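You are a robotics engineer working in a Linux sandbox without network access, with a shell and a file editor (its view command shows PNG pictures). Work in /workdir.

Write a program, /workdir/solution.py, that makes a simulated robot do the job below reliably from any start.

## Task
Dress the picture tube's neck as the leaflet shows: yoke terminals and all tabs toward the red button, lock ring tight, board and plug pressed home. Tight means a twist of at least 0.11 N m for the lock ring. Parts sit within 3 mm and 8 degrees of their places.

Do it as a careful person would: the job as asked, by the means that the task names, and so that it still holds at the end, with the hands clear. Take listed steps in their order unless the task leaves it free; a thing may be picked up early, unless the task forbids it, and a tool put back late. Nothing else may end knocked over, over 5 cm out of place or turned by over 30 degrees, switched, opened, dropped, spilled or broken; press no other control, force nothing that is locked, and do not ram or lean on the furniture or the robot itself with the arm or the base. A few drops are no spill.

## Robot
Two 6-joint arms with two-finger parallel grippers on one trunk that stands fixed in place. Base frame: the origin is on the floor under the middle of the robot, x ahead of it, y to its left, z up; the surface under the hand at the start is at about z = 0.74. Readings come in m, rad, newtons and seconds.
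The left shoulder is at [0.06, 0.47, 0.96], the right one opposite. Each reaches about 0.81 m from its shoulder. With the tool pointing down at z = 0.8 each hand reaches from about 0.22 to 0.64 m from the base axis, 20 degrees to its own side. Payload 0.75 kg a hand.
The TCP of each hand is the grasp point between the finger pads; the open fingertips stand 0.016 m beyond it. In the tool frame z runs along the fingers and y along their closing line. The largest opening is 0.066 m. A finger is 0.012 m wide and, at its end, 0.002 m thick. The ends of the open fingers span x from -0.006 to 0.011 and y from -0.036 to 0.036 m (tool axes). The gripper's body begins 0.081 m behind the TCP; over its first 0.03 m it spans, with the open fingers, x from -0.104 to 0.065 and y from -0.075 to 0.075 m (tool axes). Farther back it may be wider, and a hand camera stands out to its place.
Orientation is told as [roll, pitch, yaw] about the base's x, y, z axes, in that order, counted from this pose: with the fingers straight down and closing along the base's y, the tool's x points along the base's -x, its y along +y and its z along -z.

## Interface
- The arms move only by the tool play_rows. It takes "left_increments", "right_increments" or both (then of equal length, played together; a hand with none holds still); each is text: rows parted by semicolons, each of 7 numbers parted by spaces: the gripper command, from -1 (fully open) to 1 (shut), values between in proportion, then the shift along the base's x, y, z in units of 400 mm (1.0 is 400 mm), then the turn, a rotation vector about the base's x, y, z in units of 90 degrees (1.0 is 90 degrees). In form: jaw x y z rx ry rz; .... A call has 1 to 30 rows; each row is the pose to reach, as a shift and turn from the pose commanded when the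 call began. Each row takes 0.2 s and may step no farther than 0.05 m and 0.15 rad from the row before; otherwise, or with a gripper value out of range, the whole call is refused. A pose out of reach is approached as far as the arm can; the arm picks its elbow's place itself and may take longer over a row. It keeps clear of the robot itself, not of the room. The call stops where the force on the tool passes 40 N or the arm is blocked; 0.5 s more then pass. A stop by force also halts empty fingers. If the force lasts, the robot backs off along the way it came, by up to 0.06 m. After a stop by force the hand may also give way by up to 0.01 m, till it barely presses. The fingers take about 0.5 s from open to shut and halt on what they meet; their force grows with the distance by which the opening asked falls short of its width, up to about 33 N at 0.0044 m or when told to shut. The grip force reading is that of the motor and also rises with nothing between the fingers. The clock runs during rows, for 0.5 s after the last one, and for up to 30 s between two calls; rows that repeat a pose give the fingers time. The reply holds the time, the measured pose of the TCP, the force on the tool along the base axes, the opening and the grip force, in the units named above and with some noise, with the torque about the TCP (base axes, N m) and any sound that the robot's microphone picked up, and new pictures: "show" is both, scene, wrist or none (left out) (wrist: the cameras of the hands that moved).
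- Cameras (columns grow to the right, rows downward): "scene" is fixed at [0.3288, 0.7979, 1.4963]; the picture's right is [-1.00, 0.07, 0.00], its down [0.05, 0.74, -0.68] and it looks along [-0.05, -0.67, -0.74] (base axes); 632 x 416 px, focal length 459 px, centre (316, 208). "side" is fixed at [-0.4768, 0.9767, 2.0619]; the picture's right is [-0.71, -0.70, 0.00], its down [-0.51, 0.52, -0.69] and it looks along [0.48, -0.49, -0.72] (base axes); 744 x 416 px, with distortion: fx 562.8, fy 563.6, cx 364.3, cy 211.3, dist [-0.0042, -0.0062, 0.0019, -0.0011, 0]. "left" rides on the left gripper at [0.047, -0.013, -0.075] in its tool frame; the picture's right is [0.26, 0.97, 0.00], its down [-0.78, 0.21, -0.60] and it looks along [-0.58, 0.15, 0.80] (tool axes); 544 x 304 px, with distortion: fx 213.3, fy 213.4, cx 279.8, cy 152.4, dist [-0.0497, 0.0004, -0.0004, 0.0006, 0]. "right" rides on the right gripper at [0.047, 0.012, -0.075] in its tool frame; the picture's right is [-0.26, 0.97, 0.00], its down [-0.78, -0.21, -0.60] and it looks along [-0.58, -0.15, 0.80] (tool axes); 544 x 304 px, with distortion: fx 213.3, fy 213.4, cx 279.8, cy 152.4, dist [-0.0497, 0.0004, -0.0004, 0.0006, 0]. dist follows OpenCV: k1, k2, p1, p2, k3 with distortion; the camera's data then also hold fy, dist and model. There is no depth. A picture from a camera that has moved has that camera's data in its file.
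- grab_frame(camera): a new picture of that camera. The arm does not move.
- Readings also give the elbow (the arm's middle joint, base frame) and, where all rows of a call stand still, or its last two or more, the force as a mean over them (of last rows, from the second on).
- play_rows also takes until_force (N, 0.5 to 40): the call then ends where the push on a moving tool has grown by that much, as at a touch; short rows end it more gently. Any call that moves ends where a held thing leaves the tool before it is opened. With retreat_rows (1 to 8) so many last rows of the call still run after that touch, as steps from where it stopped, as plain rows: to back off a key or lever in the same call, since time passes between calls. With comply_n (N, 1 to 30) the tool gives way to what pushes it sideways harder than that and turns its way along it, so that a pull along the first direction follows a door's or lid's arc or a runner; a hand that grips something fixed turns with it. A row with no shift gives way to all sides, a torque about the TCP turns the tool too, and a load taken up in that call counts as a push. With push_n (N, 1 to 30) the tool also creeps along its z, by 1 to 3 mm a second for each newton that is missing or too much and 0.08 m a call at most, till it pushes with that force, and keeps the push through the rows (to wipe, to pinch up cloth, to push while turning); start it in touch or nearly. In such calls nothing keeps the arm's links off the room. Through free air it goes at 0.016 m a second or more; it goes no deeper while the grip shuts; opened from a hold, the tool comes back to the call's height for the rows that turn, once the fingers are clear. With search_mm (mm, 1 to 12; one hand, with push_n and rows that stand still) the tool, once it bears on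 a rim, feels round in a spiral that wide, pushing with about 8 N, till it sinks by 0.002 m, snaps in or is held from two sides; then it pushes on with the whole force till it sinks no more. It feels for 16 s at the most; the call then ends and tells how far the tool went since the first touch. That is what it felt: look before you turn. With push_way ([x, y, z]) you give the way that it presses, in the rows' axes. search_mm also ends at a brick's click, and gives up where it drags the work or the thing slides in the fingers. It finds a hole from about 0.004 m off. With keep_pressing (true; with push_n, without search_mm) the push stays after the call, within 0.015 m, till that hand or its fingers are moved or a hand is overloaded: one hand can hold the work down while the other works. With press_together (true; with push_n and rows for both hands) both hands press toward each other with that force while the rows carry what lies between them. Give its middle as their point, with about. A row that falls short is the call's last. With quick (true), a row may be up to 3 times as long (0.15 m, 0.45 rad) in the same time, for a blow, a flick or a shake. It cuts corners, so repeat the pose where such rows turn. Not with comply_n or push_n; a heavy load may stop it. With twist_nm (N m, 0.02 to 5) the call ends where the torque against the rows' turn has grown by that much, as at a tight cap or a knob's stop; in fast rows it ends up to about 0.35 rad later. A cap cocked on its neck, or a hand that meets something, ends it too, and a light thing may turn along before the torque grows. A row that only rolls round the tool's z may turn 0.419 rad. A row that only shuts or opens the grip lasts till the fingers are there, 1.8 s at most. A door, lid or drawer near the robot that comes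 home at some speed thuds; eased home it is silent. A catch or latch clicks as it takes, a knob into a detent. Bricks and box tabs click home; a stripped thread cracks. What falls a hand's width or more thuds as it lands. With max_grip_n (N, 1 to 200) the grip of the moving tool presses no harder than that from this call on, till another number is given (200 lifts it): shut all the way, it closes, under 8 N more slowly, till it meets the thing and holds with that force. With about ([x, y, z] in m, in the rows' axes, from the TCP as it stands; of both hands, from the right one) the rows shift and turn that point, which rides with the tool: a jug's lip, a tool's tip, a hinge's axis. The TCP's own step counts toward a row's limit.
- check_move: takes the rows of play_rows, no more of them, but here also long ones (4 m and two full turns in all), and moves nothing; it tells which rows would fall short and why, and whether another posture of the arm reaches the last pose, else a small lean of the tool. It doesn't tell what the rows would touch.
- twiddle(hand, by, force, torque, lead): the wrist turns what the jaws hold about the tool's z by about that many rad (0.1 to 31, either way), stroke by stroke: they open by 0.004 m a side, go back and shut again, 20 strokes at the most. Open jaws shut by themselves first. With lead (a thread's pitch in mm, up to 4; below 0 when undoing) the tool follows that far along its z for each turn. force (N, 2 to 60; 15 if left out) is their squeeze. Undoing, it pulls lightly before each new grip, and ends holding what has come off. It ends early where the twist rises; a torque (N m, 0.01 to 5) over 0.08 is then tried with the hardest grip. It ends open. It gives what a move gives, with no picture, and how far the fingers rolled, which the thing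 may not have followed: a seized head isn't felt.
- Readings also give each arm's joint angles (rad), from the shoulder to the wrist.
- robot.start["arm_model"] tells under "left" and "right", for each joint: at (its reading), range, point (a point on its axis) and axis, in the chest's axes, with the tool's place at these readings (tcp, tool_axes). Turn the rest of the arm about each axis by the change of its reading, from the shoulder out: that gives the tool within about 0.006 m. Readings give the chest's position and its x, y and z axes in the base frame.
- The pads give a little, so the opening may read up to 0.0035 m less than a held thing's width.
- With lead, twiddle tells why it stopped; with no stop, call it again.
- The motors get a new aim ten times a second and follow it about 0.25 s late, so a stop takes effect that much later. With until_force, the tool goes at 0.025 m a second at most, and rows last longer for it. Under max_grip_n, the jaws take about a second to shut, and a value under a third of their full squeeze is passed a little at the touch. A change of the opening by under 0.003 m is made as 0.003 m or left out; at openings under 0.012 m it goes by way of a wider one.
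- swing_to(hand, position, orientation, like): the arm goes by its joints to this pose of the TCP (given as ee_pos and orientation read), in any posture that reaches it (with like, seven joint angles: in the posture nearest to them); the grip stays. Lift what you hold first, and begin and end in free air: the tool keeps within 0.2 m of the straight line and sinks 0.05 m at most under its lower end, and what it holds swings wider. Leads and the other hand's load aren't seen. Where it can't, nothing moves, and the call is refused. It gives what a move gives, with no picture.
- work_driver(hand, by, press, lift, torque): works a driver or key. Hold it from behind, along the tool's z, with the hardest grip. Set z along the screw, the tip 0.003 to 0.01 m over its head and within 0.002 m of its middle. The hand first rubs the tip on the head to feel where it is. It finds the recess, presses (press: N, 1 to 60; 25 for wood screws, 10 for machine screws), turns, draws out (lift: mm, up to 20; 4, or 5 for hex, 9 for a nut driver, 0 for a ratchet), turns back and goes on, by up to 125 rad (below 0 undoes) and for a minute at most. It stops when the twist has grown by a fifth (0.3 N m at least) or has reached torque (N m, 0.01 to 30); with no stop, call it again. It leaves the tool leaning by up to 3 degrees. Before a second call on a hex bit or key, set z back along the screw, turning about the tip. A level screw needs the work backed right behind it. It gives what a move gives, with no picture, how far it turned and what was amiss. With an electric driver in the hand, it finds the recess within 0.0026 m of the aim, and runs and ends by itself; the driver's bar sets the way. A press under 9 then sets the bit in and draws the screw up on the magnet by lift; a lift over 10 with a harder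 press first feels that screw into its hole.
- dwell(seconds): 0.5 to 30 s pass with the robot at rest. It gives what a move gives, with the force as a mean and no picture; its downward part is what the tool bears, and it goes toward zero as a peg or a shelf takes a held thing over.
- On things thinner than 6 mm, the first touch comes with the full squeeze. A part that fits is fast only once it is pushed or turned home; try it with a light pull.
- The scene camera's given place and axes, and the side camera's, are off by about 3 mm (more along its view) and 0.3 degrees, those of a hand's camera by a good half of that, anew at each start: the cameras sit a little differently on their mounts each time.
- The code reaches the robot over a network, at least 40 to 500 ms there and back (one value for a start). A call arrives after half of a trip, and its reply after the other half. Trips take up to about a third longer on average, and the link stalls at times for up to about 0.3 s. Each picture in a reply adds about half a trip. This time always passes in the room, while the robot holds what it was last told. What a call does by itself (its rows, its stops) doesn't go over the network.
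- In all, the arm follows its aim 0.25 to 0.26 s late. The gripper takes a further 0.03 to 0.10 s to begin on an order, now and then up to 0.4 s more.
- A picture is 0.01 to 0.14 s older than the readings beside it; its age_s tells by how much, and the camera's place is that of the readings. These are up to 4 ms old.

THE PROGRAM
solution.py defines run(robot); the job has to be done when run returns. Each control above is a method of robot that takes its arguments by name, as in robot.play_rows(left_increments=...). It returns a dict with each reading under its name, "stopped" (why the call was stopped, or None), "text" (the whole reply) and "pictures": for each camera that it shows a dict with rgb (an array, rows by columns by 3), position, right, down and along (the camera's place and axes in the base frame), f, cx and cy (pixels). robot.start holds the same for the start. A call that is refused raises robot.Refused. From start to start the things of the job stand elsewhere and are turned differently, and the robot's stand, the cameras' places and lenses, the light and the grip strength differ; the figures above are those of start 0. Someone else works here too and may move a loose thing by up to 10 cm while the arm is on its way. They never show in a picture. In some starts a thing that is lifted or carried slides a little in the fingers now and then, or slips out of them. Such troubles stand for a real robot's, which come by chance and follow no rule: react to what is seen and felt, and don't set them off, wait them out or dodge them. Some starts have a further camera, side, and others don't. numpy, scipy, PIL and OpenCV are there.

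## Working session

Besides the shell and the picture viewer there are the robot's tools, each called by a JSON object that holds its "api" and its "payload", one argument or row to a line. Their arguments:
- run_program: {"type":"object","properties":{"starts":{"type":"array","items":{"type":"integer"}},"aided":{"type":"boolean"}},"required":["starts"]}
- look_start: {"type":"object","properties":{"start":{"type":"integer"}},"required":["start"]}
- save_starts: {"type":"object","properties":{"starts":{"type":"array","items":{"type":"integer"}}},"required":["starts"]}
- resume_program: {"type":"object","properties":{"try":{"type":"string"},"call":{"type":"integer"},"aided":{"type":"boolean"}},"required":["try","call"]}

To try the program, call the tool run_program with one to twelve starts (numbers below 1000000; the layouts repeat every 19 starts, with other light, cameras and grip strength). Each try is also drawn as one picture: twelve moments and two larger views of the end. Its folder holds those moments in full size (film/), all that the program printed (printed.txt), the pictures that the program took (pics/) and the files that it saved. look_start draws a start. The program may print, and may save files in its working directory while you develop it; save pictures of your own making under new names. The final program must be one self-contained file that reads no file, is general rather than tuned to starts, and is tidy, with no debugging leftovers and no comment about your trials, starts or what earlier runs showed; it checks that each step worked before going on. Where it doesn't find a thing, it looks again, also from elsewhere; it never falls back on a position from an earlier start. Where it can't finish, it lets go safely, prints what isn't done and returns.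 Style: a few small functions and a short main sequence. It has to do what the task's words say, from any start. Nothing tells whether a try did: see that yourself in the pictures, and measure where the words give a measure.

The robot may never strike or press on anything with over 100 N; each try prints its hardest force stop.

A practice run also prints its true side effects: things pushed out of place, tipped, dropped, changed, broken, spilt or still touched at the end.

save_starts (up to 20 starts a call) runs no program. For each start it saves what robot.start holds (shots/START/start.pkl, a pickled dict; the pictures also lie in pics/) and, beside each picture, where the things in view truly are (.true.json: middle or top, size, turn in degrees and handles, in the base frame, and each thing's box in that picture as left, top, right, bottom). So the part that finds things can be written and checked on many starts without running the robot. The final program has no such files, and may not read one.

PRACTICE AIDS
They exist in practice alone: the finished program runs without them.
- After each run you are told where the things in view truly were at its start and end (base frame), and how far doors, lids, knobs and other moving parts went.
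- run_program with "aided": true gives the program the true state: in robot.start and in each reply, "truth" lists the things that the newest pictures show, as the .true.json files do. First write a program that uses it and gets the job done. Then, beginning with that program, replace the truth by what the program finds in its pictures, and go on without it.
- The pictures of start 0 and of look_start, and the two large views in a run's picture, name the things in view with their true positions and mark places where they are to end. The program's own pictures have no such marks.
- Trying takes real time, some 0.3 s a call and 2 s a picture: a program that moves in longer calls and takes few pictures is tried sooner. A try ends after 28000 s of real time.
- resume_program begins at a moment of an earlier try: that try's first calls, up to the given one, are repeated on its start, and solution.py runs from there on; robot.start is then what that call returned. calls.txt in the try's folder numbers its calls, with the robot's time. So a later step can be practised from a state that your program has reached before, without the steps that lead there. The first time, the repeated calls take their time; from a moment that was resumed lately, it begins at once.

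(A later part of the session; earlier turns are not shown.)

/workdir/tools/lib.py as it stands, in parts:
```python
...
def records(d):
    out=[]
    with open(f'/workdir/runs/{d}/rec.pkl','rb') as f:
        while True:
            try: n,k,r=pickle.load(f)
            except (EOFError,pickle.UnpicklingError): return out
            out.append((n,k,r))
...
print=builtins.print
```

```bash
cd /workdir; cat src/55_ways.py src/65_seat.py
```

```text
# ---------------------------------------------------------------- ways through the room

PARK = np.array([-0.1, -0.39, 1.8, 0, 1.73, 0])
# Where the left hand goes to see the table from a safe height: x, y, yaw and lean. The right hand mirrors it.
STATIONS = [(0.32, 0.42, 0, -20), (0.40, 0.40, -70, -15), (0.30, 0.30, 40, -15), (0.36, 0.24, -30, -25),
            (0.42, 0.28, -120, -5), (0.33, 0.14, -60, 0), (0.29, 0.15, 10, -10), (0.28, 0.05, -10, 0)]
SWEEP = np.array([0.6, 0.6, 0.5, 0.2, 0.2, 0.12])  # about how far the hand moves for a radian of each joint
DETOURS = np.array([[swivel, -rise, -bend, 0, 0, 0] for swivel in (0, -0.15, 0.15)
                    for rise, bend in ((0.15, 0), (0.3, 0), (0.5, 0), (0.3, -0.2), (0.5, -0.4), (0.1, 0.2))])


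def headroom(bench, points):
    """How far points are from the table and the job board on it."""
    height = points[:, 2] - LEVELS.min()
    return np.minimum(height, JOB_BOARD.distance(frame(spot(bench.tube.pose)), points)) if bench.tube else height


def clearance(bench, arm, q, opening=None, without=None):
    """The least room that the arm has at any of these joint readings; with an opening, its fingers and load as well."""
    tool, (elbow, wrist, _) = arm.tool_at(q), arm.links(q)
    groups = [(apply(tool, HAND.points), 2 * MM), (np.linspace(elbow, wrist, 8), 42 * MM)]
    if opening is not None:
        groups.append((apply(tool, fingers(opening).points), 0))
        if arm.held and arm.held != without:
            groups.append((apply(tool @ arm.grip, SHAPES[arm.held].points), 0))
    points = np.concatenate([group.reshape(-1, 3) for group, _ in groups])
    margins = np.concatenate([np.full(group.size // 3, margin) for group, margin in groups])
    least = (headroom(bench, points) - margins + 3 * MM * (margins == 0)).min()
    for shape, pose in bench.standing(without):
        near = length(points - spot(pose)) < shape.size + 0.08
        if near.any():
            least = min(least, (shape.distance(pose, points[near]) - margins[near]).min())
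    return least


def legs(a, b):
    """The way from a to b in pairs of joint readings. A wrist passes its straight position while no other joint moves."""
    if a[4] * b[4] > 0:
        return [(a, b)]
    straight, bend = a + (b - a) * a[4] / (a[4] - b[4]), 0.22 * np.sign(b[4]) * np.eye(6)[4]
    return list(itertools.pairwise([a, straight - bend, straight + bend, b]))


def stretch(a, b):
    """Joint readings, close together, on the way from a to b."""
    return np.concatenate([np.linspace(a, b, 3 + int(abs(b - a) @ SWEEP / 0.02)) for a, b in legs(a, b)])


def route(bench, arm, goal):
    """Joint readings by way of which the arm gets to its goal with room to spare, or None."""
    @functools.cache
    def room(q):
        return clearance(bench, arm, np.array(q), arm.width)

    def detours(q):
        lifted = arm.joints_for(shifted(arm.tool_at(q), np.outer([0.04, 0.08, 0.14, 0.2], Z)), q[3])
        options = [*lifted, *(q + DETOURS), np.r_[q[0], PARK[1:3], q[3:]], PARK]
        return [q] + [option for option in options if arm.room(option) > 0 and room(tuple(option)) > 25 * MM]

    @functools.cache
    def clear(a, b):
        path = stretch(np.array(a), np.array(b))
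        near_end = min(room(a), room(b), 26 * MM) - 4 * MM
        return clearance(bench, arm, path[1:-1], arm.width) > near_end and \
            (len(path) < 10 or clearance(bench, arm, path[4:-4], arm.width) > 18 * MM)

    routes = [np.array([arm.q, a, b, goal]) for a, b in itertools.product(detours(arm.q), detours(goal))]
    for stops in sorted(routes, key=lambda stops: (abs(np.diff(stops, axis=0)) @ SWEEP).sum()):
        if all(clear(*map(tuple, stops[i:i + 2])) for i in (0, 2, 1)):
            return stops[1:]
    return None


def swing_along(arm, goal):
    """Swing to the goal, in shorter parts where the tool would stray far from the straight line."""
    if abs(goal - arm.q).max() < 0.03:
        return
    path = spot(arm.forward(np.linspace(arm.q, goal, 20)))
    straight = np.linspace(path[0], path[-1], len(path))
    if length(path - straight).max() > 0.13 or path[:, 2].min() < straight[:, 2].min() - 0.025:
        swing_along(arm, (arm.q + goal) / 2)
        swing_along(arm, goal)
    elif not arm.swing(goal):
        raise Trouble(f"the {arm.name} arm was stopped: {arm.reply['stopped']}")


def travel(bench, arm, goal):
    """Take an arm to these joint readings, with the other one out of the way."""
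    for other in bench.arms:
        if other is not arm and abs(other.q - PARK).max() > 0.1 and goal is not PARK:
            travel(bench, other, PARK)
    stops = route(bench, arm, goal)
    if stops is None:
        raise Trouble(f"the {arm.name} arm finds no free way")
    for stop in stops:
        for _, end in legs(arm.q, stop):
            swing_along(arm, end)


def park(bench):
    for arm in bench.arms:
        travel(bench, arm, PARK)


def awkwardness(arm, q):
    """A cost for joint readings: high near the limits and near a straight wrist, endless past them."""
    room, bend = arm.room(q), abs(q[..., 4])
    return np.where((room > 0.03) & (bend > 0.15), ramp(room, 0.2, 0) ** 2 + ramp(bend, 0.45, 0.15) ** 2, np.inf)


def cheapest(costs, surcharge, tries=400):
    """Index and amount of the lowest cost, counting a surcharge that is dear to work out. The index may be None."""
    best, least = None, np.inf
    for flat in np.argsort(costs, axis=None)[:tries]:
        index = np.unravel_index(flat, costs.shape)
        if costs[index] >= least - 0.05:
            break
        if (total := costs[index] + surcharge(index)) < least:
            best, least = index, total
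    return best, least


def unless(good):
    return 0.0 if good else np.inf


def tightness(bench, arm, q, opening, without, least, roomy):
    """A cost for joint readings that bring the hand close to things, endless where the fingers have less than least."""
    slack = clearance(bench, arm, q, opening, without) - least
    if slack < 0:
        return np.inf
    room = clearance(bench, arm, q, None, without)
    return 2 * ramp(slack, 1.5 * MM, 0) + 2 * ramp(room, roomy, 3 * MM) ** 2 + unless(room > 3 * MM)


def inspect(bench, point, distance, toward, slope, arms=None):
    """Look at a point, as nearly as can be from this distance, from the side given by a heading and at a slope."""
    arms = arms or bench.arms
    yaws, leans, farther = np.meshgrid(np.arange(0, 360, 15) * DEG, np.arange(-36, 50, 12) * DEG, [0, 0.03, 0.06, 0.1])
    sight, axes = unit(np.array([-0.27, 0, 1])), hand_axes(yaws, leans)
    q = np.array([arm.joints_for(frame(point, axes) @ frame(-spot(arm.eye) - np.multiply.outer(distance + farther, sight)))
                  for arm in arms])
    wanted = -turn(Z, toward) @ turn(Y, np.pi / 2 - slope) @ Z
    costs = 3 * angle_between(axes @ sight, wanted) ** 2 + 6 * farther + [
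        awkwardness(arm, its) + 0.5 * (abs(arm.q - PARK).max() < 0.1) for arm, its in zip(arms, q)]
    best, _ = cheapest(costs, lambda i: unless(clearance(bench, arms[i[0]], q[i], arms[i[0]].width) > 20 * MM))
    if best is None:
        return None
    travel(bench, arms[best[0]], q[best])
    return bench.observe(arms[best[0]].look())


# ---------------------------------------------------------------- looking for things

def glance(bench, arm):
    return bench.observe(arm.look())


def examine(bench, mark):
    """Look at a loose thing closely from three sides and settle how it lies. It is struck off if it is not there."""
    first, apart = np.pi / 2 * np.sign(mark.middle[1]), 2.1
    if bench.tube.shape.distance(bench.tube.pose, mark.middle[None])[0] < 20 * MM and not bench.on_neck(mark.pose):
        first, apart = np.arctan2(*(mark.middle - bench.tube.middle)[1::-1]), 0.9
    views = [inspect(bench, mark.middle, 0.11 + 0.7 * mark.shape.size, first + side * apart, 60 * DEG) for side in (0, 1, -1)]
    views, mark.examined = [view for view in views if view], True
    if mark not in bench.loose and mark.name in bench.missing():
        mark = bench.add(bench.loose, mark.name, mark.pose, LOOSE)
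        mark.examined = True
    if mark in bench.loose and views:
        bench.update(*views)
        bench.identify(views, mark)
        fitted = any(other.name == mark.name and length(other.middle - mark.middle) < 2 * MM for other in bench.stack)
        if fitted or len(mark.sightings) < len(views) / 2:
            bench.strike_off(mark)
        print("   examined", mark.name, spot(mark.pose) * 1e3, "slant %.0f" % (slant(mark.pose) / DEG), [round(s.share, 2) for s in mark.sightings])  # dev


def search(bench, name):
    """Look over the table bit by bit, outward from where it was last, till no thing of this kind is missing."""
    if name not in bench.missing():
        return
    tube, known = spot(bench.tube.pose), list(bench.loose)
    around = bench.last_seen.get(name, tube + 0.2 * X)
    grid = [tube + (x, y, 0) for x in np.arange(-0.2, 0.21, 0.05) for y in np.arange(-0.45, 0.46, 0.05)]
    grid = [place for place in grid if bench.room_at(place) > -3 * MM]
    for side in (0, np.pi):
        places = sorted(grid, key=lambda place: length(place - around))
        while places and name in bench.missing():
            place = places.pop(0)
            if view := inspect(bench, place, 0.24, np.arctan2(*(place - tube)[1::-1]) + side, 70 * DEG):
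                places = [place for place in places if length(place - spot(view.pose)) > 0.31 or
                          share_seen(view, SHAPES[name], frame(place) @ lying(name), bench.scenery(view)) < 0.9]
                for mark in [mark for mark in bench.loose if mark.name == name and mark not in known]:
                    examine(bench, mark)


def mind_tall(bench):
    """Before a hand goes low, see from a safe height that nothing tall has been moved."""
    for mark in bench.tall:
        inspect(bench, mark.middle, 0.22, np.pi, 70 * DEG)
    search(bench, "yoke")


def scan(bench, arm):
    """Pictures of an arm's half of the table from a safe height."""
    views = []
    for x, y, yaw, lean in STATIONS:
        swing_along(arm, arm.joints_for(frame((x, -arm.side * y, 0.99), hand_axes(-arm.side * yaw * DEG, lean * DEG))))
        views.append(glance(bench, arm))
    swing_along(arm, PARK)
    return views


def survey(bench):
    """Map the table, and learn the arms' reading errors on the way."""
    park(bench)
    bench.discover([View(bench.robot.grab_frame(camera="scene")["pictures"]["scene"])], ["tube"])
    views = [view for arm in bench.arms for view in scan(bench, arm)]
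    bench.review(views)
    bench.discover(views, bench.missing() + ["holder"])
    bench.review(views)
    if not bench.tube:
        raise Lost("the picture tube is not to be seen")
    bench.stack.append(bench.loose.pop(bench.loose.index(bench.tube)))
    for arm, (side, slope) in itertools.product(bench.arms, ((0.2, 30), (1.2, 55), (2, 35))):
        inspect(bench, spot(bench.tube.pose) + 0.13 * Z, 0.2, np.pi + arm.side * side, slope * DEG, [arm])
    for name in bench.missing():
        search(bench, name)
    for mark in [mark for mark in bench.loose if mark.name == "plug"]:
        examine(bench, mark)
    for mark in list(bench.loose):
        if mark.name in ON_RESTS and mark.pose[2, 3] > MAT + 4 * MM:
            bench.fixtures.append((REST, upright([*mark.pose[:2, 3], LEVELS[1]], heading(bench.tube.pose))))
        elif mark.name == "holder":
            bench.fixtures.append((mark.shape, upright([*mark.pose[:2, 3], MAT], heading(mark.pose))))
            bench.loose.remove(mark)


# ---------------------------------------------------------------- putting things on the neck

# How far above its seat a part comes to rest before it is screwed or pressed home.
STANDS_PROUD = {"lock ring": 6 * MM, "board": 1.5 * MM, "plug": 2.5 * MM}
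SEATED = np.array([0.5 * MM, 0.5 * MM, 5 * MM, DEG, DEG, 0.5])
STACKED = SEATED * [1, 1, 0.1, 1, 1, 1]


def seat_for(bench, name):
    """Where the next part belongs: on the neck's axis, turned like the tube, on top of those before it."""
    heights = {"board": 174 * MM, "plug": 199 * MM}
    below = sum(38 * MM if mark.name == "yoke" else mark.shape.height for mark in bench.stack[1:])
    return bench.tube.pose @ frame(heights.get(name, 70 * MM + below) * Z)


def seats_for(bench, name):
    """The seat and the poses that are as good, given the part's symmetry; they are reached from above the whole stack.
    Where the neck is in the hand's way, the cushion may be let go a little higher, to slide down the rest."""
    seat, shape = seat_for(bench, name), SHAPES[name]
    room, slides = (25 * MM, np.array([[0], [15], [30], [45]]) * MM) if name == "cushion" else (12 * MM, np.zeros((1, 1)))
    return Berths(name, seat @ frame(np.multiply.outer(slides, Z)) @ twins(name), slides[:, 0] / (28 * MM),
                  bench.top + room - seat[2, 3] - shape.points[:, 2].min() - slides, 24 * len(slides) - 12, True)


def mouth_height(bench, name):
    """How far above its seat a part meets what it has to fit on."""
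    travels = {"cushion": 104 * MM, "yoke": 98 * MM, "board": 11.5 * MM, "plug": 8 * MM}
    return travels.get(name) or bench.stack[2].pose[2, 3] + SHAPES["yoke"].height - seat_for(bench, name)[2, 3]


def line_up(bench, arm, target, within, look):
    """Bring the held part to a pose by the tube, looking at both. Tells how far the tube is from its mapped place."""
    shift = np.zeros(3)
    for attempt in range(4):
        arm.settle(shifted(target(), shift) @ inverse(arm.grip), within)
        shift = bench.stack_shift(look(bench, arm))
        miss = offset(shifted(target(), shift), arm.pose @ arm.grip)
        print("   miss", miss * [1e3, 1e3, 1e3, 57, 57, 57], "shift", shift * 1e3)  # dev
        if length(miss[:2]) < within * (1 + attempt / 3) and abs(miss[2]) < 1.5 * MM and length(miss[3:]) < 2 * DEG:
            break
    return shift


def work_in(arm):
    """Press the plug down harder and harder, while it sways round in level circles and twists a little to and fro."""
    plug, phases = arm.pose @ arm.grip, np.arange(1, 17) * np.pi / 4
    radii = 3.5 * MM * ramp(abs(phases - 2 * np.pi), 2 * np.pi, 1.5 * np.pi)
    sways = frame(radii[:, None] * turn(Z, phases)[..., 0], turn(Z, 2 * DEG * np.sin(phases / 2)))
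    for newtons in range(4, 29, 4):
        gone = spot(arm.pose @ arm.grip - plug)
        tools = shifted(plug, (gone[2] - MM) * Z) @ sways @ inverse(arm.grip)
        if arm.snapped or length(gone[:2]) > 5 * MM or not arm.play([arm.pressing(q, newtons) for q in arm.near(tools)]):
            break
        print("   work", newtons, arm.reply[arm.name + "_force"], spot(arm.pose @ arm.grip - plug) * 1e3, arm.snapped, plug_truth(arm))  # dev
    arm.ease()


def enter(bench, arm, above, clear):
    """Start the held part on what it fits on. Where it catches, draw back and aim again, at last nearer and farther."""
    mouth, first = mouth_height(bench, arm.held), arm.grip
    for beyond, radius in np.array([(0, 1.5), (0, 2), (2, 2.3), (-2, 2.3)]) * MM:
        aside = beyond * unit(np.cross(arm.pose[:3, 1], Z))
        shift = aside + line_up(bench, arm, lambda: shifted(above(mouth + 2 * MM), aside), 0.9 * MM, glance)
        if arm.held == "plug":
            arm.go(shifted(above(mouth - 1.5 * MM), shift) @ inverse(arm.grip), 0.5 * MM, free=False)
            print("   touch", plug_truth(arm))  # dev
            work_in(arm)
        else:
            arm.wiggle(shifted(above(mouth - 6.5 * MM), shift) @ inverse(arm.grip), radius)
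        view = glance(bench, arm)
        share, grip = grip_seen(bench, view, SLIP * [0.3, 0.3, 0.3, 0.5, 1, 1], (3, 2))
        miss = offset(shifted(above(mouth), bench.stack_shift(view)), arm.pose @ steadied(arm, grip))
        print("   entered", miss * [1e3, 1e3, 1e3, 57, 57, 57], "share", round(share, 2), "tipped %.1f" % (gap(grip, arm.grip)[1] / DEG), arm.reply[arm.name + "_force"])  # dev
        inside = share > 0.27 and miss[2] < -4 * MM and length(miss[3:5]) < 7 * DEG
        if arm.snapped if arm.held == "plug" else inside:
            return shift
        arm.go(shifted(arm.pose, (clear - mouth - min(miss[2], -7 * MM)) * Z), 3 * MM)
        feel_grip(bench, arm)
        if gap(first, arm.grip)[1] > 6 * DEG:
            break
    raise BadGrip(f"the {arm.held} does not go on")


def press(arm, most):
    """Press straight down, harder and harder, till a part is heard to snap in."""
    place = arm.pose
    q = arm.near(shifted(place, -2 * MM * Z))
    for newtons in range(8, most + 1, 4):
        if arm.snapped or gap(arm.pose, place)[0] > 8 * MM or not arm.play([arm.pressing(q, newtons)] * 4):
            break
        print("   press", newtons, arm.reply[arm.name + "_force"], (spot(arm.pose) - spot(place)) * 1e3, arm.snapped)  # dev
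    arm.ease()


def thread_on(bench, arm):
    """Lower the held part on to the neck, let go of it there and see that it sits right."""
    name, arm.snapped = arm.held, False
    seats = seats_for(bench, name)
    berth = inverse(seats.poses[0, 0]) @ carry_to(bench, arm, seats)
    spin, clear = frame(0 * Z, berth[:3, :3]), seats.rise.max() - 6 * MM

    def above(height):
        return shifted(seat_for(bench, name) @ spin, height * Z)

    shift = line_up(bench, arm, lambda: above(clear), 1.5 * MM, feel_grip)
    if name != "cushion":
        shift = enter(bench, arm, above, clear)
    if name != "plug":
        end = above(max(1.5 * MM + overhang(arm), 0.5 * MM, STANDS_PROUD.get(name, 0), berth[2, 3]))
        arm.go(shifted(end, shift) @ inverse(arm.grip), 4 * MM)
        print("   down", offset(end, arm.pose @ arm.grip) * [1e3, 1e3, 1e3, 57, 57, 57], "%.1f" % (overhang(arm) * 1e3), arm.reply[arm.name + "_force"])  # dev
    if name in PUSH_FITS:
        press(arm, 28)
    let_go(arm)
    home = name in PUSH_FITS and arm.snapped
    mark = bench.add(bench.stack, name, above(0 if home else STANDS_PROUD.get(name, 0)), SEATED)
    mark.home = home
    arm.go(shifted(arm.pose, 15 * MM * Z))
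    view = glance(bench, arm)
    withdraw(bench, arm)
    glance(bench, arm)
    if not home:
        confirm(bench, mark, view)


def shoulder_covered(bench, view):
    """The cushion does not stand out from the dark funnel, but it hides the tube's light shoulder."""
    tube = inverse(view.pose) @ bench.tube.pose
    points = apply(tube, Pipe.circle(24 * MM, 73 * MM, 2 * MM))
    rgb, seen = view.sample(view.project(points)[None])
    rgb = rgb[0, seen[0] & (cast(points, [(SHAPES["tube"], tube)])[0] > 1)]
    print("   shoulder", len(rgb), likeness(rgb, "glass").mean())  # dev
    return len(rgb) > 25 and likeness(rgb, "glass").mean() < 0.2


def sits_right(bench, mark, view):
    """Whether the uppermost part is seen at its seat. A sighting beside the seat is not carried over to the next look."""
    if mark.name == "cushion":
        return view and shoulder_covered(bench, view)
    period = 2 * np.pi if mark.name == "board" else mark.shape.period
    spin = wrap(heading(mark.pose) - heading(bench.tube.pose), period) if period else 0
    miss = spot(mark.pose - mark.expected)
    print("   seated", miss * 1e3, "tilt %.1f spin %.1f" % (slant(mark.pose) / DEG, spin / DEG), np.array([s.share for s in mark.sightings]))  # dev
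    if length(miss) > 2.8 * MM:
        mark.reset(mark.expected)
    return sum(sighting.share for sighting in mark.sightings) > 0.7 * (mark.name == "plug") and abs(spin) < 4.5 * DEG


def confirm(bench, mark, view=None):
    """See that the uppermost part sits right, if need be from other sides. If it does not, it counts as loose,
    and the cushion, which cannot catch on the neck, as gone."""
    sides = [(0.7, 35), (-0.7, 55), (1.6, 55), (-1.6, 35), (0, 65)]
    while not sits_right(bench, mark, view):
        if not sides:
            bench.loose.append(bench.stack.pop())
            if mark.name == "cushion":
                bench.strike_off(mark)
            raise Trouble(f"the {mark.name} is not seen to sit right")
        side, slope = sides.pop(0)
        view = inspect(bench, mark.middle, 0.14, heading(bench.tube.pose) + side, slope * DEG)
    mark.spread = SEATED if mark.name in STANDS_PROUD else STACKED


def plan_for(bench, name):
    """The best plan to take a part of this kind, and the way stations if it has to be laid down in between."""
    seats, onward = seats_for(bench, name), {}
    marks = [mark for mark in bench.loose if mark.name == name]
    marks = [mark for mark in marks if bench.on_neck(mark.pose)] or marks
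    plan = min((best_grasp(bench, mark, mark.pose, seats, onward) for mark in marks), key=lambda plan: plan.cost)
    stations = None
    for mark in marks if plan.cost > 2 else ():
        berths = way_stations(bench, mark, seats)
        ferry = best_grasp(bench, mark, mark.pose, berths, {})
        print("   direct", plan.cost, "ferry", ferry.cost, len(berths.poses), time.process_time())  # dev
        if ferry.cost + 1 < plan.cost:
            plan, stations = ferry, berths
    if not plan.arm:
        stations = Tippings(bench, name, marks[0])
        plan = best_grasp(bench, marks[0], marks[0].pose, stations, {}, 1200, askew=name == "plug")
        print("   tipping", plan.cost, time.process_time())  # dev
    return plan, stations


def fetch(bench, name):
    """Take a part of this kind in a way that lets it be fitted, and tell which arm has it."""
    def doubtful():
        return [mark for mark in bench.loose if mark.name == name and not mark.examined and
                (bench.setbacks or name in PUSH_FITS or mark.spread is LOOSE)]

    for mark in bench.loose:
        mark.examined &= not (bench.setbacks and mark.name == name)
    for _ in range(6):
        for mark in doubtful():
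            examine(bench, mark)
        mind_tall(bench)
        search(bench, name)
        if gone := {name, "yoke"} & {*bench.missing()}:
            raise Lost(f"the {gone.pop()} is nowhere to be seen")
        if doubtful():
            continue
        plan, stations = plan_for(bench, name)
        if not plan.arm:
            raise Trouble(f"no way is found to bring the {name} to the neck")
        take(bench, plan)
        if not stations:
            return plan.arm
        mind_tall(bench)
        put_down(bench, plan.arm, stations)
    raise Trouble(f"the {name} is not to be had")
```

```bash
cd /workdir; cat src/70_finish.py src/50_bench.py
```

```text
# ---------------------------------------------------------------- screwing down and pressing home

PRESS = 15  # newtons on the lock ring; without them the yoke turns along before the ring is tight
TWIST = 0.15  # N m
LOST_MOTION = 2 * DEG
WIDE = 0.054


def come_down(bench, tools, costs, height, opening):
    """Bring a hand down the neck's axis, in the best of some poses round a point at this height. Tells which, and where."""
    def poses(arm, level):
        return raised(arm, bench.tube.pose @ frame((height - bench.tube.pose[2, 3]) * Z) @ tools, level - height)

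    levels = (bench.top + 20 * MM, bench.top + 8 * MM, height)
    effort, q = map(np.array, zip(*(through(arm, *(poses(arm, level) for level in levels)) for arm in bench.arms)))
    best, _ = cheapest(effort + costs + [[length(arm.shoulder - bench.tube.middle)] for arm in bench.arms],
                       lambda i: tightness(bench, bench.arms[i[0]], q[i], None, None, 3 * MM, 14 * MM))
    if best is None:
        raise Trouble("no hand gets over the neck")
    arm = bench.arms[best[0]]
    arm.open_to(opening)
    travel(bench, arm, q[best][0])
    for level in levels[1:]:
        shift = bench.stack_shift(glance(bench, arm))
        arm.settle(goal := shifted(poses(arm, level)[best[1]], shift))
    return arm, goal


def stroke(arm, place, angle, newtons, **options):
    """Grip the lock ring and turn it clockwise, pressing on it. Tells the twist read at the end, or None after a stop."""
    def here(rise):
        return arm.tool_at(np.append(arm.near(shifted(place, rise * Z))[:5], arm.q[5]))

    arm.roll(-arm.side * angle / 2)
    arm.settle(here(0))
    arm.open_to(0)
    if abs(arm.width - 0.041) > 3 * MM:
        arm.open_to(WIDE)
        raise Trouble("the fingers did not close on the lock ring")
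    path = np.linspace(arm.q, arm.q + arm.side * angle * np.eye(6)[5], 3 + int(abs(angle) / 0.13))
    arm.play([arm.pressing(path[0], newtons)] * 3)
    done = arm.play([arm.pressing(q, newtons) for q in (*path, path[-1])], **options)
    print("   stroke %.0f" % (angle / DEG), done, "rolled %.0f" % (arm.side * (arm.q[5] - path[0, 5]) / DEG), arm.reply[arm.name + "_force"], arm.reply[arm.name + "_ft_torque"], arm.width, "tip %.1f" % (spot(arm.pose @ frame(FINGERTIP))[2] * 1e3), truth_of(arm, ["yoke", "lock"]))  # dev
    twist = arm.reply[arm.name + "_ft_torque"][2] if done else None
    arm.ease()
    arm.open_to(WIDE)
    arm.go(here(2 * MM))
    return twist


def screw_down(arm, place):
    """Turn the lock ring till the twist rises. A last tug has to read clearly more than the friction of turning it."""
    running = []
    for _ in range(14):
        if (twist := stroke(arm, place, 2.9, PRESS, twist_nm=TWIST)) is not None:
            running.append(twist)
        elif any((stroke(arm, place, 7 * DEG, PRESS) or 0) > np.median(running[:5] or TWIST) + TWIST for _ in range(3)):
            return
    raise Trouble("the lock ring does not get tight")


def tab_error(bench):
    """How far the terminals and tabs stand clockwise from the red button: the middle of their range."""
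    angles = [wrap(heading(bench.tube.pose) - heading(mark.pose)) for mark in bench.stack if mark.name in ("yoke", *MAGNETS)]
    beside = wrap(np.array(angles) - angles[0])
    return angles[0] + (beside.min() + beside.max()) / 2


def turn_marks(marks, angle):
    for mark in marks:
        mark.reset(mark.pose @ upright(0 * Z, angle))


def follow_tab(bench, arm, place):
    """From over the lock ring, find the uppermost tab by its colour. If it has gone far, so has all under it."""
    top, angles = bench.stack[-2], np.arange(-180, 180) * DEG
    for side in (0, 2.1, -2.1):
        arm.roll(wrap(arm.joints_for(place @ upright(0 * Z, side + tab_error(bench)))[5]))
        view = arm.look()
        points = apply(inverse(view.pose) @ top.pose, turn(Z, angles) @ (np.array([29, 0, 3]) * MM))
        rgb, seen = view.sample(view.project(points)[None])
        scores = ndimage.uniform_filter1d((likeness(rgb, "yellow") * seen)[0], 21, mode="wrap")
        print("   tabs", side, round(scores.max(), 2), angles[scores.argmax()] / DEG)  # dev
        if scores.max() > 0.6:
            angle = angles[scores.argmax()]
            return turn_marks(bench.stack[2:-1], angle * (abs(angle) > 12 * DEG))
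    raise Trouble("the tabs are not to be seen")


def follow_yoke(bench):
    """Measure the heading of the yoke's terminals from the side. The rings are clamped to it and have turned as it has."""
    yoke = bench.stack[2]
    before = heading(yoke.pose)
    yoke.reset(yoke.pose)
    for side in (-0.5, 0.5, -1, 1):
        if len(yoke.sightings) < 2:
            inspect(bench, spot(bench.tube.pose) + 0.13 * Z, 0.15, before + side, 30 * DEG)
    if not yoke.sightings:
        raise Trouble("the yoke's terminals are not to be seen")
    turn_marks(bench.stack[3:-1], heading(yoke.pose) - before)


def tighten(bench, mark):
    """Screw the lock ring tight. Where the yoke and the rings have gone along, turn them back by it, with no press."""
    seat = bench.stack[-2].expected[2, 3] + bench.stack[-2].shape.height
    plumb = frame(0 * Z, hand_axes(np.pi)) @ frame(-FINGERTIP * Z)
    for attempt in range(6):
        arm, place = come_down(bench, plumb[None], 0, seat + 7 * MM, WIDE)
        if mark.home:
            back = np.clip(-tab_error(bench), -2.8, 2.8)
            stroke(arm, place, back + np.sign(back) * LOST_MOTION, 0)
            turn_marks(bench.stack[2:-1], -back)
        else:
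            screw_down(arm, place)
            mark.reset(frame([*mark.pose[:2, 3], seat], mark.pose[:3, :3]))
            mark.home = True
        follow_tab(bench, arm, place)
        arm.go(raised(arm, arm.pose, bench.top - seat + 3 * MM), 6 * MM)
        follow_yoke(bench)
        print("   tight", (mark.pose[2, 3] - seat) * 1e3, tab_error(bench) / DEG, np.array([heading(inverse(m.pose) @ bench.tube.pose) / DEG for m in bench.stack[2:]]), [len(m.sightings) for m in bench.stack], truth_of(bench, ["yoke"]))  # dev
        mark.home = mark.pose[2, 3] < seat + 3 * MM
        if mark.home and abs(tab_error(bench)) < (2 + attempt / 2) * DEG:
            return
    raise Trouble("the lock ring is not down, or the tabs do not come to the red button")


def press_home(bench, mark):
    """Press the board or the plug down with shut fingertips till it snaps in."""
    if mark.home:
        return
    yaws, leans = (grid.ravel() for grid in np.meshgrid(YAWS, LEANS[abs(LEANS) < 25 * DEG]))
    corners = FINGERTIP + 5 * MM * np.outer(np.sign(leans.round(6)), X)
    costs = (leans / (24 * DEG)) ** 2 + np.sin(yaws) ** 2 * (abs(leans) > DEG) + 0.1 * np.cos(yaws)
    arm, _ = come_down(bench, frame(0 * Z, hand_axes(yaws, leans)) @ frame(-corners), costs, bench.top + 1.5 * MM, 0)
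    arm.snapped = False
    press(arm, 44)
    mark.home = arm.snapped
    mark.reset(seat_for(bench, mark.name) @ upright(0 * Z, heading(mark.pose) - heading(bench.tube.pose)))
    withdraw(bench, arm)
    for side in () if mark.home else (-0.7, 0.7, 1.6):
        inspect(bench, mark.middle, 0.14, heading(bench.tube.pose) + side, 25 * DEG)
    if not mark.home and not (mark.sightings and mark.pose[2, 3] < mark.expected[2, 3] + 0.8 * MM):
        mark.reset(shifted(mark.expected, STANDS_PROUD[mark.name] * Z))
        confirm(bench, mark)
        raise Trouble(f"the {mark.name} does not go home")


# ---------------------------------------------------------------- the job

FINISH = {"lock ring": tighten, "board": press_home, "plug": press_home}


def recover(bench):
    """Get the hands into free air. A part that has slipped out over the neck may have dropped to its seat."""
    for arm in bench.arms:
        name, place = arm.held, arm.pose @ arm.grip
        if arm.width < 3 * MM:
            arm.held = None
        for height in (0.05, 0.08, 0.1) if bench.stack else ():
            if arm.pose[2, 3] < MAT + height or clearance(bench, arm, arm.q, arm.width) < 12 * MM:
                withdraw(bench, arm)
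        if name and not arm.held:
            arm.open_to(OPEN)
            bench.last_seen[name] = np.append(place[:2, 3], MAT)
            if bench.on_neck(place):
                seat = shifted(seat_for(bench, name), STANDS_PROUD.get(name, 0) * Z)
                confirm(bench, bench.add(bench.stack, name, seat, SEATED))


def lay_down_all(bench):
    for arm in bench.arms:
        if arm.held:
            lay_aside(bench, arm)


def place_part(bench, name):
    """Get a part of this kind to its seat, from wherever it is now."""
    try:
        thread_on(bench, next((arm for arm in bench.arms if arm.held), None) or fetch(bench, name))
    except BadGrip:
        lay_down_all(bench)
        raise


def fit_part(bench, index):
    """Fit the part with this place in the order. After a setback, take stock and try again."""
    name = ORDER[index]
    for bench.setbacks in range(10):
        try:
            recover(bench)
            if len(bench.stack) < index + 2:
                place_part(bench, name)
            if name in FINISH:
                FINISH[name](bench, bench.stack[-1])
            return
        except Trouble as trouble:
            print(f"Setback: {trouble}.")
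    raise Trouble(f"the {name} could not be fitted")


def stand_clear(bench):
    """Lay down what the hands still hold, and take them away."""
    for step in (recover, lay_down_all, park):
        try:
            step(bench)
        except Trouble as trouble:
            print(f"While standing clear: {trouble}.")


def run(robot):
    bench, fitted = Bench(robot), 0
    try:
        survey(bench)
        for fitted in range(len(ORDER)):
            fit_part(bench, fitted)
        print("The neck is dressed.")
    except (Trouble, Lost) as trouble:
        print(f"Stopped: {trouble}. Not done: {', '.join(ORDER[fitted:])}.")
    stand_clear(bench)


# ---------------------------------------------------------------- the bench

ORDER = ["cushion", "yoke", "red ring", "red ring", "spacer", "blue ring", "blue ring", "spacer",
         "yellow ring", "yellow ring", "lock ring", "board", "plug"]
MAGNETS = ["red ring", "blue ring", "yellow ring"]
ON_RESTS = {"cushion", "spacer", *MAGNETS}
TILE = 0.1
TILES = np.array(list(itertools.product(np.arange(0.23, 0.6, TILE), np.arange(-0.55, 0.7, TILE), [MAT])))
# Where a ring that has fallen may lean on the tube.
LEANING = [upright((x * MM, y * MM, 30 * MM), yaw * DEG) @ frame(0 * Z, turn(Y, 52 * DEG)) for x, y, yaw in
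           ((72, -35, 0), (72, 35, 0), (56, 72, 45), (25, 89, 90), (-25, 89, 90), (-56, 72, 135))]
LEANING += [upright(0 * Z, np.pi) @ pose for pose in LEANING]


class Bench:
    """What stands where, as far as the cameras have shown it."""

    def __init__(self, robot):
        self.robot = robot
        self.arms = [Arm(robot, name) for name in ("left", "right")]
        self.marks, self.loose, self.stack = [], [], []
        self.fixtures = [(PLATFORM, frame())] + [(ARM_BASE, frame(arm.shoulder)) for arm in self.arms]
        self.rough, self.setbacks, self.last_seen = True, 0, {}

    @property
    def tube(self):
        return next((mark for mark in self.stack + self.loose if mark.name == "tube"), None)

    @property
    def top(self):
        return max(mark.pose[2, 3] + mark.shape.height for mark in self.stack)

    @property
    def tall(self):
        """The loose parts that a hand could knock over."""
        return [mark for mark in self.loose if mark.name == "yoke"]

    def on_neck(self, pose):
        return length(spot(pose - self.tube.pose)[:2]) < 20 * MM

    def missing(self):
        found = [mark.name for mark in self.loose + self.stack] + [arm.held for arm in self.arms]
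        return [name for name in dict.fromkeys(["tube"] + ORDER) if found.count(name) < (["tube"] + ORDER).count(name)]

    def standing(self, without=None):
        """Shapes and poses of all that stands on the table."""
        things = [(mark.shape, mark.pose) for mark in self.loose + self.stack if mark is not without]
        return things + self.fixtures + ([(SURROUNDINGS, frame(spot(self.tube.pose)))] if self.tube else [])

    def room_at(self, place, without=None):
        """How far a place on the table is from the nearest thing."""
        return min(shape.distance(pose, place[None] + 5 * MM * Z)[0] for shape, pose in self.standing(without))

    def scenery(self, view, without=None):
        """The same in a camera's frame, with what its hand holds."""
        camera, arm = inverse(view.pose), view.arm
        held = [(SHAPES[arm.held], inverse(arm.eye) @ arm.grip)] if arm and arm.held else []
        return [(shape, camera @ pose) for shape, pose in self.standing(without)] + held

    def add(self, group, name, pose, spread, sightings=()):
        mark = Mark(name, pose, pose, spread, [s for s in sightings if s.arm])
        self.marks.append(mark)
        group.append(mark)
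        return mark

    def strike_off(self, mark):
        self.loose.remove(mark)
        self.last_seen[mark.name] = np.append(mark.middle[:2], MAT)

    def update(self, *views):
        self.marks = [mark for mark in self.marks if mark.sightings or mark in self.loose + self.stack]
        adjust(self.arms, self.marks, 4 if self.rough else 2)
        for view in (view for view in views if view.arm):
            view.pose = view.arm.camera_at(view.q)
        for mark in self.loose:
            if mark.spread is LOOSE and len(mark.sightings) > 2 and not self.rough:
                mark.lay_flat()

    def slide(self, view, name, pose, reach, step=20 * DEG):
        """Scores by colours for a thing near a pose, for each way of turning it, and its poses."""
        shape, camera = SHAPES[name], inverse(view.pose)
        plane = frame(spot(pose @ frame(shape.level * Z)))
        period = 2 * np.pi if name == "plug" else shape.period
        yaws = wrap(np.arange(0, period - 1e-6, step), period) if period else np.zeros(1)
        scores, poses = match(view, shape, camera @ plane @ upright(0 * Z, yaws) @ inverse(plane) @ pose, camera @ plane, reach)
        return scores, view.pose @ poses

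    def best_slide(self, *arguments):
        return max(zip(*self.slide(*arguments)), key=lambda found: found[0])

    def measure(self, view, name, pose, others, flat):
        """Fit a thing that stands near a pose to a picture."""
        spread = [4 * MM, 4 * MM, 2 * MM, 2 * DEG, 2 * DEG, 10 * DEG] if flat else \
            [4 * MM, 4 * MM, 8 * MM, 8 * DEG, 8 * DEG, 10 * DEG]
        level = inverse(pose) @ frame(spot(pose @ frame(SHAPES[name].level * Z)))
        sighting = fit(view, SHAPES[name], inverse(view.pose) @ pose, spread, level, others)
        return sighting if sighting and sighting.share > 0.5 else None

    def recheck(self, view, mark):
        """Measure a loose thing anew, turn it the way that the pictures favour, or strike it off if it is gone."""
        others = self.scenery(view, mark)
        seen = share_seen(view, mark.shape, mark.pose, others)
        if seen < 0.55:
            return
        scores, poses = self.slide(view, mark.name, mark.pose, 45 * MM if self.rough else 9 * MM)
        mark.votes = 0.8 * mark.votes + scores * (seen / length(spot(view.pose) - mark.middle)) ** 3
        best = 0 if mark.examined else mark.votes.argmax()
        flat = mark.spread is FLAT and not self.rough
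        if scores[best] > 0.2 and (sighting := self.measure(view, mark.name, poses[best], others, flat)):
            if gap(mark.pose, poses[best])[1] > 30 * DEG:
                self.rough or print("   turned", mark.name, round(scores[best], 2), gap(mark.pose, poses[best])[1] / DEG)  # dev
                mark.reset(poses[best])
                mark.votes = np.roll(mark.votes, -best)
            mark.note(sighting)
        elif seen > 0.9 and scores.max() < 0.15 and not self.rough:
            self.strike_off(mark)
            print("   lost", mark.name, scores.max())  # dev

    def observe(self, view):
        """Take in a hand's picture: measure the things in it anew, and look for those that are missing.
        Of the parts on the neck only the yoke and the uppermost are measured."""
        for mark in list(self.loose):
            self.recheck(view, mark)
        for mark in self.stack:
            wanted = mark.name in ("tube", "yoke") or mark is self.stack[-1]
            if wanted and length(spot(view.pose) - mark.middle) < 0.4:
                if sighting := self.measure(view, mark.name, mark.pose, self.scenery(view, mark), True):
                    mark.note(sighting)
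        self.update(view)
        for mark in self.loose:
            if not self.rough and mark.seen_in(view) and length(mark.sightings[-1].misfit(view, mark.pose)) > 12:
                print("   shifted", mark.name, length(mark.sightings[-1].misfit(view, mark.pose)))  # dev
                mark.sightings, mark.spread, mark.examined = mark.sightings[-1:], LOOSE, False
                self.update(view)
        wanted = [name for name in self.missing() if not self.rough or name in ["tube", *MAGNETS]]
        self.discover([view], wanted + [mark.name for mark in self.tall if not mark.seen_in(view) and not self.rough])
        return view

    def stack_shift(self, view):
        """How far beside its mapped place the tube with its parts stands, going by this picture alone."""
        slopes, errors = [np.diag(1 / np.array([1.2, 1.2, 0.8])) / MM], [np.zeros(3)]
        for mark in self.stack:
            for s in (s for s in mark.sightings if s.q is view.q):
                errors.append(s.misfit(view, mark.pose))
                slopes.append(s.slope[:, :3] @ mark.pose[:3, :3].T)
                VERBOSE and print("      ", mark.name, round(s.share, 2), errors[-1] @ errors[-1])  # dev
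        return -np.linalg.lstsq(np.vstack(slopes), np.concatenate(errors), rcond=None)[0]

    def candidates(self, view, name):
        """Poses anywhere in a picture where the colours suggest a thing."""
        starts = [(frame(tile + 8 * MM * Z * (name in ON_RESTS)) @ lying(name), TILE / 2) for tile in TILES
                  if not self.tube or length(tile - self.tube.middle) < 0.55]
        if self.setbacks and name in ON_RESTS:
            starts += [(self.tube.pose @ pose, TILE / 4) for pose in LEANING]
        for pose, reach in starts:
            if not view.arm or length(spot(pose - view.pose)) < 0.43:
                score, pose = self.best_slide(view, name, pose, reach, np.pi)
                for _ in range(2 * (score > 0.25)):
                    score, pose = self.best_slide(view, name, pose, SHAPES[name].size / 4 + 3 * MM)
                if score > 0.4 and share_seen(view, SHAPES[name], pose, self.scenery(view)) > 0.8:
                    yield pose

    def discover(self, views, names):
        """Search whole pictures for things. The tall yoke is believed first, then what the pictures agree on best."""
        finds = []
        for view, name in itertools.product(views, names if self.tube else {"tube"} & {*names}):
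            for pose in self.candidates(view, name):
                if not any(name == find[1] and length(spot(pose - find[2])) < 10 * MM for find in finds):
                    scores = [self.best_slide(other, name, pose, 12 * MM)[0] for other in views
                              if share_seen(other, SHAPES[name], pose, self.scenery(other)) > 0.7]
                    finds += [(sum(scores) / (len(scores) + 0.2), name, pose, view)]
        wanted = set(names)
        for score, name, pose, view in sorted(finds, key=lambda find: (find[1] != "yoke", -find[0])):
            taken = any(length((mark.middle - spot(pose))[:2]) < max(mark.shape.radius, SHAPES[name].radius) / 2
                        for mark in self.loose + self.stack)
            stale = [mark for mark in self.tall if mark.name == name]
            if score > 0.33 and name in wanted and not taken and all(gap(mark.pose, pose)[0] < 0.13 for mark in stale):
                if sighting := self.measure(view, name, pose, self.scenery(view, *stale), False):
                    self.loose = [mark for mark in self.loose if mark not in stale]
                    self.add(self.loose, name, pose, FLAT if self.rough else LOOSE, [sighting])
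                    wanted -= {name} - {*self.missing()}
                    self.rough or print("   found", name, round(score, 2), spot(pose) * 1e3, heading(pose) / DEG)  # dev
                    self.update(*views)

    def fit_together(self, views, mark, pose):
        """Fit a thing to several pictures: how much they bear it out, its pose, and the sightings."""
        for _ in range(3):
            pairs = [(view, sighting) for view in views
                     if (sighting := self.measure(view, mark.name, pose, self.scenery(view, mark), False))]
            errors, slopes = linearise(lambda steps: np.hstack(
                [steps / LOOSE] + [sighting.misfit(view, pose @ nudge(steps)) for view, sighting in pairs]), 6)
            pose = pose @ nudge(-np.linalg.lstsq(slopes, errors, rcond=None)[0])
        support = sum(s.count * s.share ** 0.5 / np.hypot(1, length(s.misfit(view, pose)) / 20) for view, s in pairs)
        return support, pose, [sighting for _, sighting in pairs]

    def identify(self, views, mark):
        """Settle how a thing lies by trying every way on close pictures."""
        shape, middle, eyes = mark.shape, mark.middle, np.array([spot(view.pose) for view in views])
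        for axes, reach in ((attitudes(mark.name)[::5], 35 * MM), (attitudes(mark.name), 7 * MM)):
            scores, rays = 0, []
            for view in views:
                camera = inverse(view.pose)
                score, poses = match(view, shape, camera @ frame(middle, axes) @ frame(-shape.level * Z),
                                     camera @ frame(middle), reach)
                scores = scores + score / len(views)
                rays.append(unit(spot(poses @ frame(shape.level * Z))) @ camera[:3, :3])
            across = np.eye(3) - np.einsum("vgi,vgj->gvij", rays, rays)
            middles = middle + np.linalg.solve(across.sum(1) + 0.01 * np.eye(3),
                                               np.einsum("gvij,vj->gi", across, eyes - middle)[..., None])[..., 0]
            middle = middles[scores.argmax()]
        starts = [mark.pose]
        for i in np.argsort(-scores)[:60]:
            pose = frame(middles[i], axes[i]) @ frame(-shape.level * Z)
            starts += [pose] * all(gap(pose, other)[1] > 30 * DEG for other in starts)
        trials = [self.fit_together(views, mark, pose) for pose in starts[:10]]
        VERBOSE and print("   identify", [(round(t[0]), round(t[1][2, 2], 1)) for t in trials])  # dev
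        _, mark.pose, mark.sightings = max(trials, key=lambda trial: trial[0])
        if mark.name == "board":
            flips = mark.pose @ upright(0 * Z, np.array([0, np.pi]))
            pose = max(flips, key=lambda pose: sum(pads_seen(view, pose) for view in views))
            print("   pads", [round(sum(pads_seen(view, pose) for view in views), 2) for pose in flips])  # dev
            _, mark.pose, mark.sightings = self.fit_together(views, mark, pose)
        mark.expected, mark.spread = mark.pose, LOOSE
        self.update()

    def review(self, views):
        """Measure everything again, now that the arms' errors are roughly known. Forget what only one picture shows."""
        self.update(*views)
        self.rough = False
        for mark in self.marks:
            mark.sightings = []
        for mark in self.loose:
            for view in views:
                others = self.scenery(view, mark)
                if share_seen(view, mark.shape, mark.pose, others) > 0.55:
                    mark.sightings += filter(None, [self.measure(view, mark.name, mark.pose, others, mark.spread is FLAT)])
        self.loose = [mark for mark in self.loose if mark.sightings]
        self.update()
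```

```bash
cd /workdir; cat src/10_geom.py | sed -n 1,45p; cat tools/carry.py | head -40; grep -h "^   width" runs/064_start24*/log.txt | head -5; grep -h "^   grip" runs/064_start24*/log.txt | head -5
```

```text
import contextlib
import functools
import itertools
from dataclasses import dataclass, field, replace

import cv2
import numpy as np
from scipy import ndimage
from scipy.spatial import ConvexHull
from scipy.spatial.transform import Rotation

MM = 0.001
DEG = np.pi / 180
X, Y, Z = np.eye(3)
SKEW = np.array([np.cross(np.eye(3), axis).ravel() for axis in (X, Y, Z)])
inverse = np.linalg.inv


class Trouble(Exception):
    """A step did not work out."""


class Lost(Exception):
    """A thing is not to be found, so the job cannot go on."""


class BadGrip(Trouble):
    """The held part has to be laid down and taken anew."""


# ---------------------------------------------------------------- geometry
# Poses are 4 x 4 matrices. Most helpers also take whole stacks of their arguments.

def length(vector):
    return np.sqrt(np.square(vector).sum(-1))


def unit(vector):
    return vector / (length(vector)[..., None] + 1e-12)


def wrap(angle, period=2 * np.pi):
    return (angle + period / 2) % period - period / 2


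from lib import *
for d in sorted(glob.glob(f'/workdir/runs/{sys.argv[1]}_start*')):
    out=[];n_=0
    for i,(n,k,r) in enumerate(records(d.split('/')[-1])):
        if isinstance(r,str) or n not in('swing_to','play_rows'): continue
        arm='left' if 'left' in str(k.get('hand',''))+' '.join(k) else 'right'
        f=r[arm+'_gripper_force']; p=r[arm+'_ee_pos']; w=r[arm+'_gripper_width']
        if f>10 and w>.005:
            n_+=n=='swing_to'
            if (p[0]<.25 and p[2]>.85) or p[2]>1.02 or p[0]>.58: out.append(f"{i}{n[0]}:w{w*1e3:.0f}({p[0]:.2f},{p[1]:.2f},{p[2]:.2f})")
    print(d[-3:],n_,' '.join(out))
   width 0.0474 0.055 1.9 [-0.77  0.11 -0.16  0.01 -0.04  0.16]
   width 0.0294 0.03 33.0 [ 0.47  0.08  0.6  -0.03 -0.01  0.09]
   width 0.0435 0.045 32.9 [-0.28 -0.13  0.28  0.06 -0.28 -0.21]
   width 0.0437 0.045 32.5 [ 0.91  0.27  0.33 -0.02  0.24  0.02]
   width 0.0396 0.0414 32.5 [ 0.57 -0.35 -0.02  0.12  0.26 -0.36]
   grip [0.85] 1 0.85 [ 1.18  0.45 -0.75  0.38 -1.22 -0.06] 0.0294
   grip [0.6  0.6  0.09 0.61 0.58 0.58] 36 0.6 [-0. -0. -0. -0. -0. -0.] 0.0294
   grip [0.91] 1 0.91 [-0.08  0.52 -0.42  0.28  0.64  0.05] 0.0435
   grip [0.87 0.85] 2 0.85 [ 0.  0.  0. -0. -0. -0.] 0.0435
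   grip [0.92] 1 0.92 [-1.24  0.33 -0.38  1.79 -1.58 -1.43] 0.0437
```

```bash
cd /workdir/tools; cat > wd.py <<'EOF'
from lib import *
# width drops during holds
for pat in sys.argv[1:]:
  for d in sorted(glob.glob(f'/workdir/runs/{pat}_start*')):
    out=[]; w0={'left':None,'right':None}; lo={}
    for i,(n,k,r) in enumerate(records(d.split('/')[-1])):
        if isinstance(r,str) or n not in('swing_to','play_rows'): continue
        arm='left' if 'left' in str(k.get('hand',''))+' '.join(k) else 'right'
        f=r[arm+'_gripper_force']; w=r[arm+'_gripper_width']
        if 'max_grip_n' in k:
            if w0[arm] is not None and w0[arm]-lo[arm][0]>.0012: out.append(f"{lo[arm][1]}:{w0[arm]*1e3:.0f}->{lo[arm][0]*1e3:.0f}")
            w0[arm]=w if (f>10 and w>.004) else None; lo[arm]=(w,i)
        elif w0[arm] is not None and w<lo[arm][0]-.0003: lo[arm]=(w,i)
        if r.get('stopped') and 'left the' in r['stopped']: out.append(f"[{i} left w{w*1e3:.0f}]")
    if out: print(d[-12:],' '.join(out))
EOF
python wd.py 064 063 062 061 060
```

```text
064_start227 [761 left w0] 761:19->0
064_start253 [315 left w29] 315:43->29
062_start215 [187 left w47] 187:53->47 [227 left w48] 227:55->48
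```

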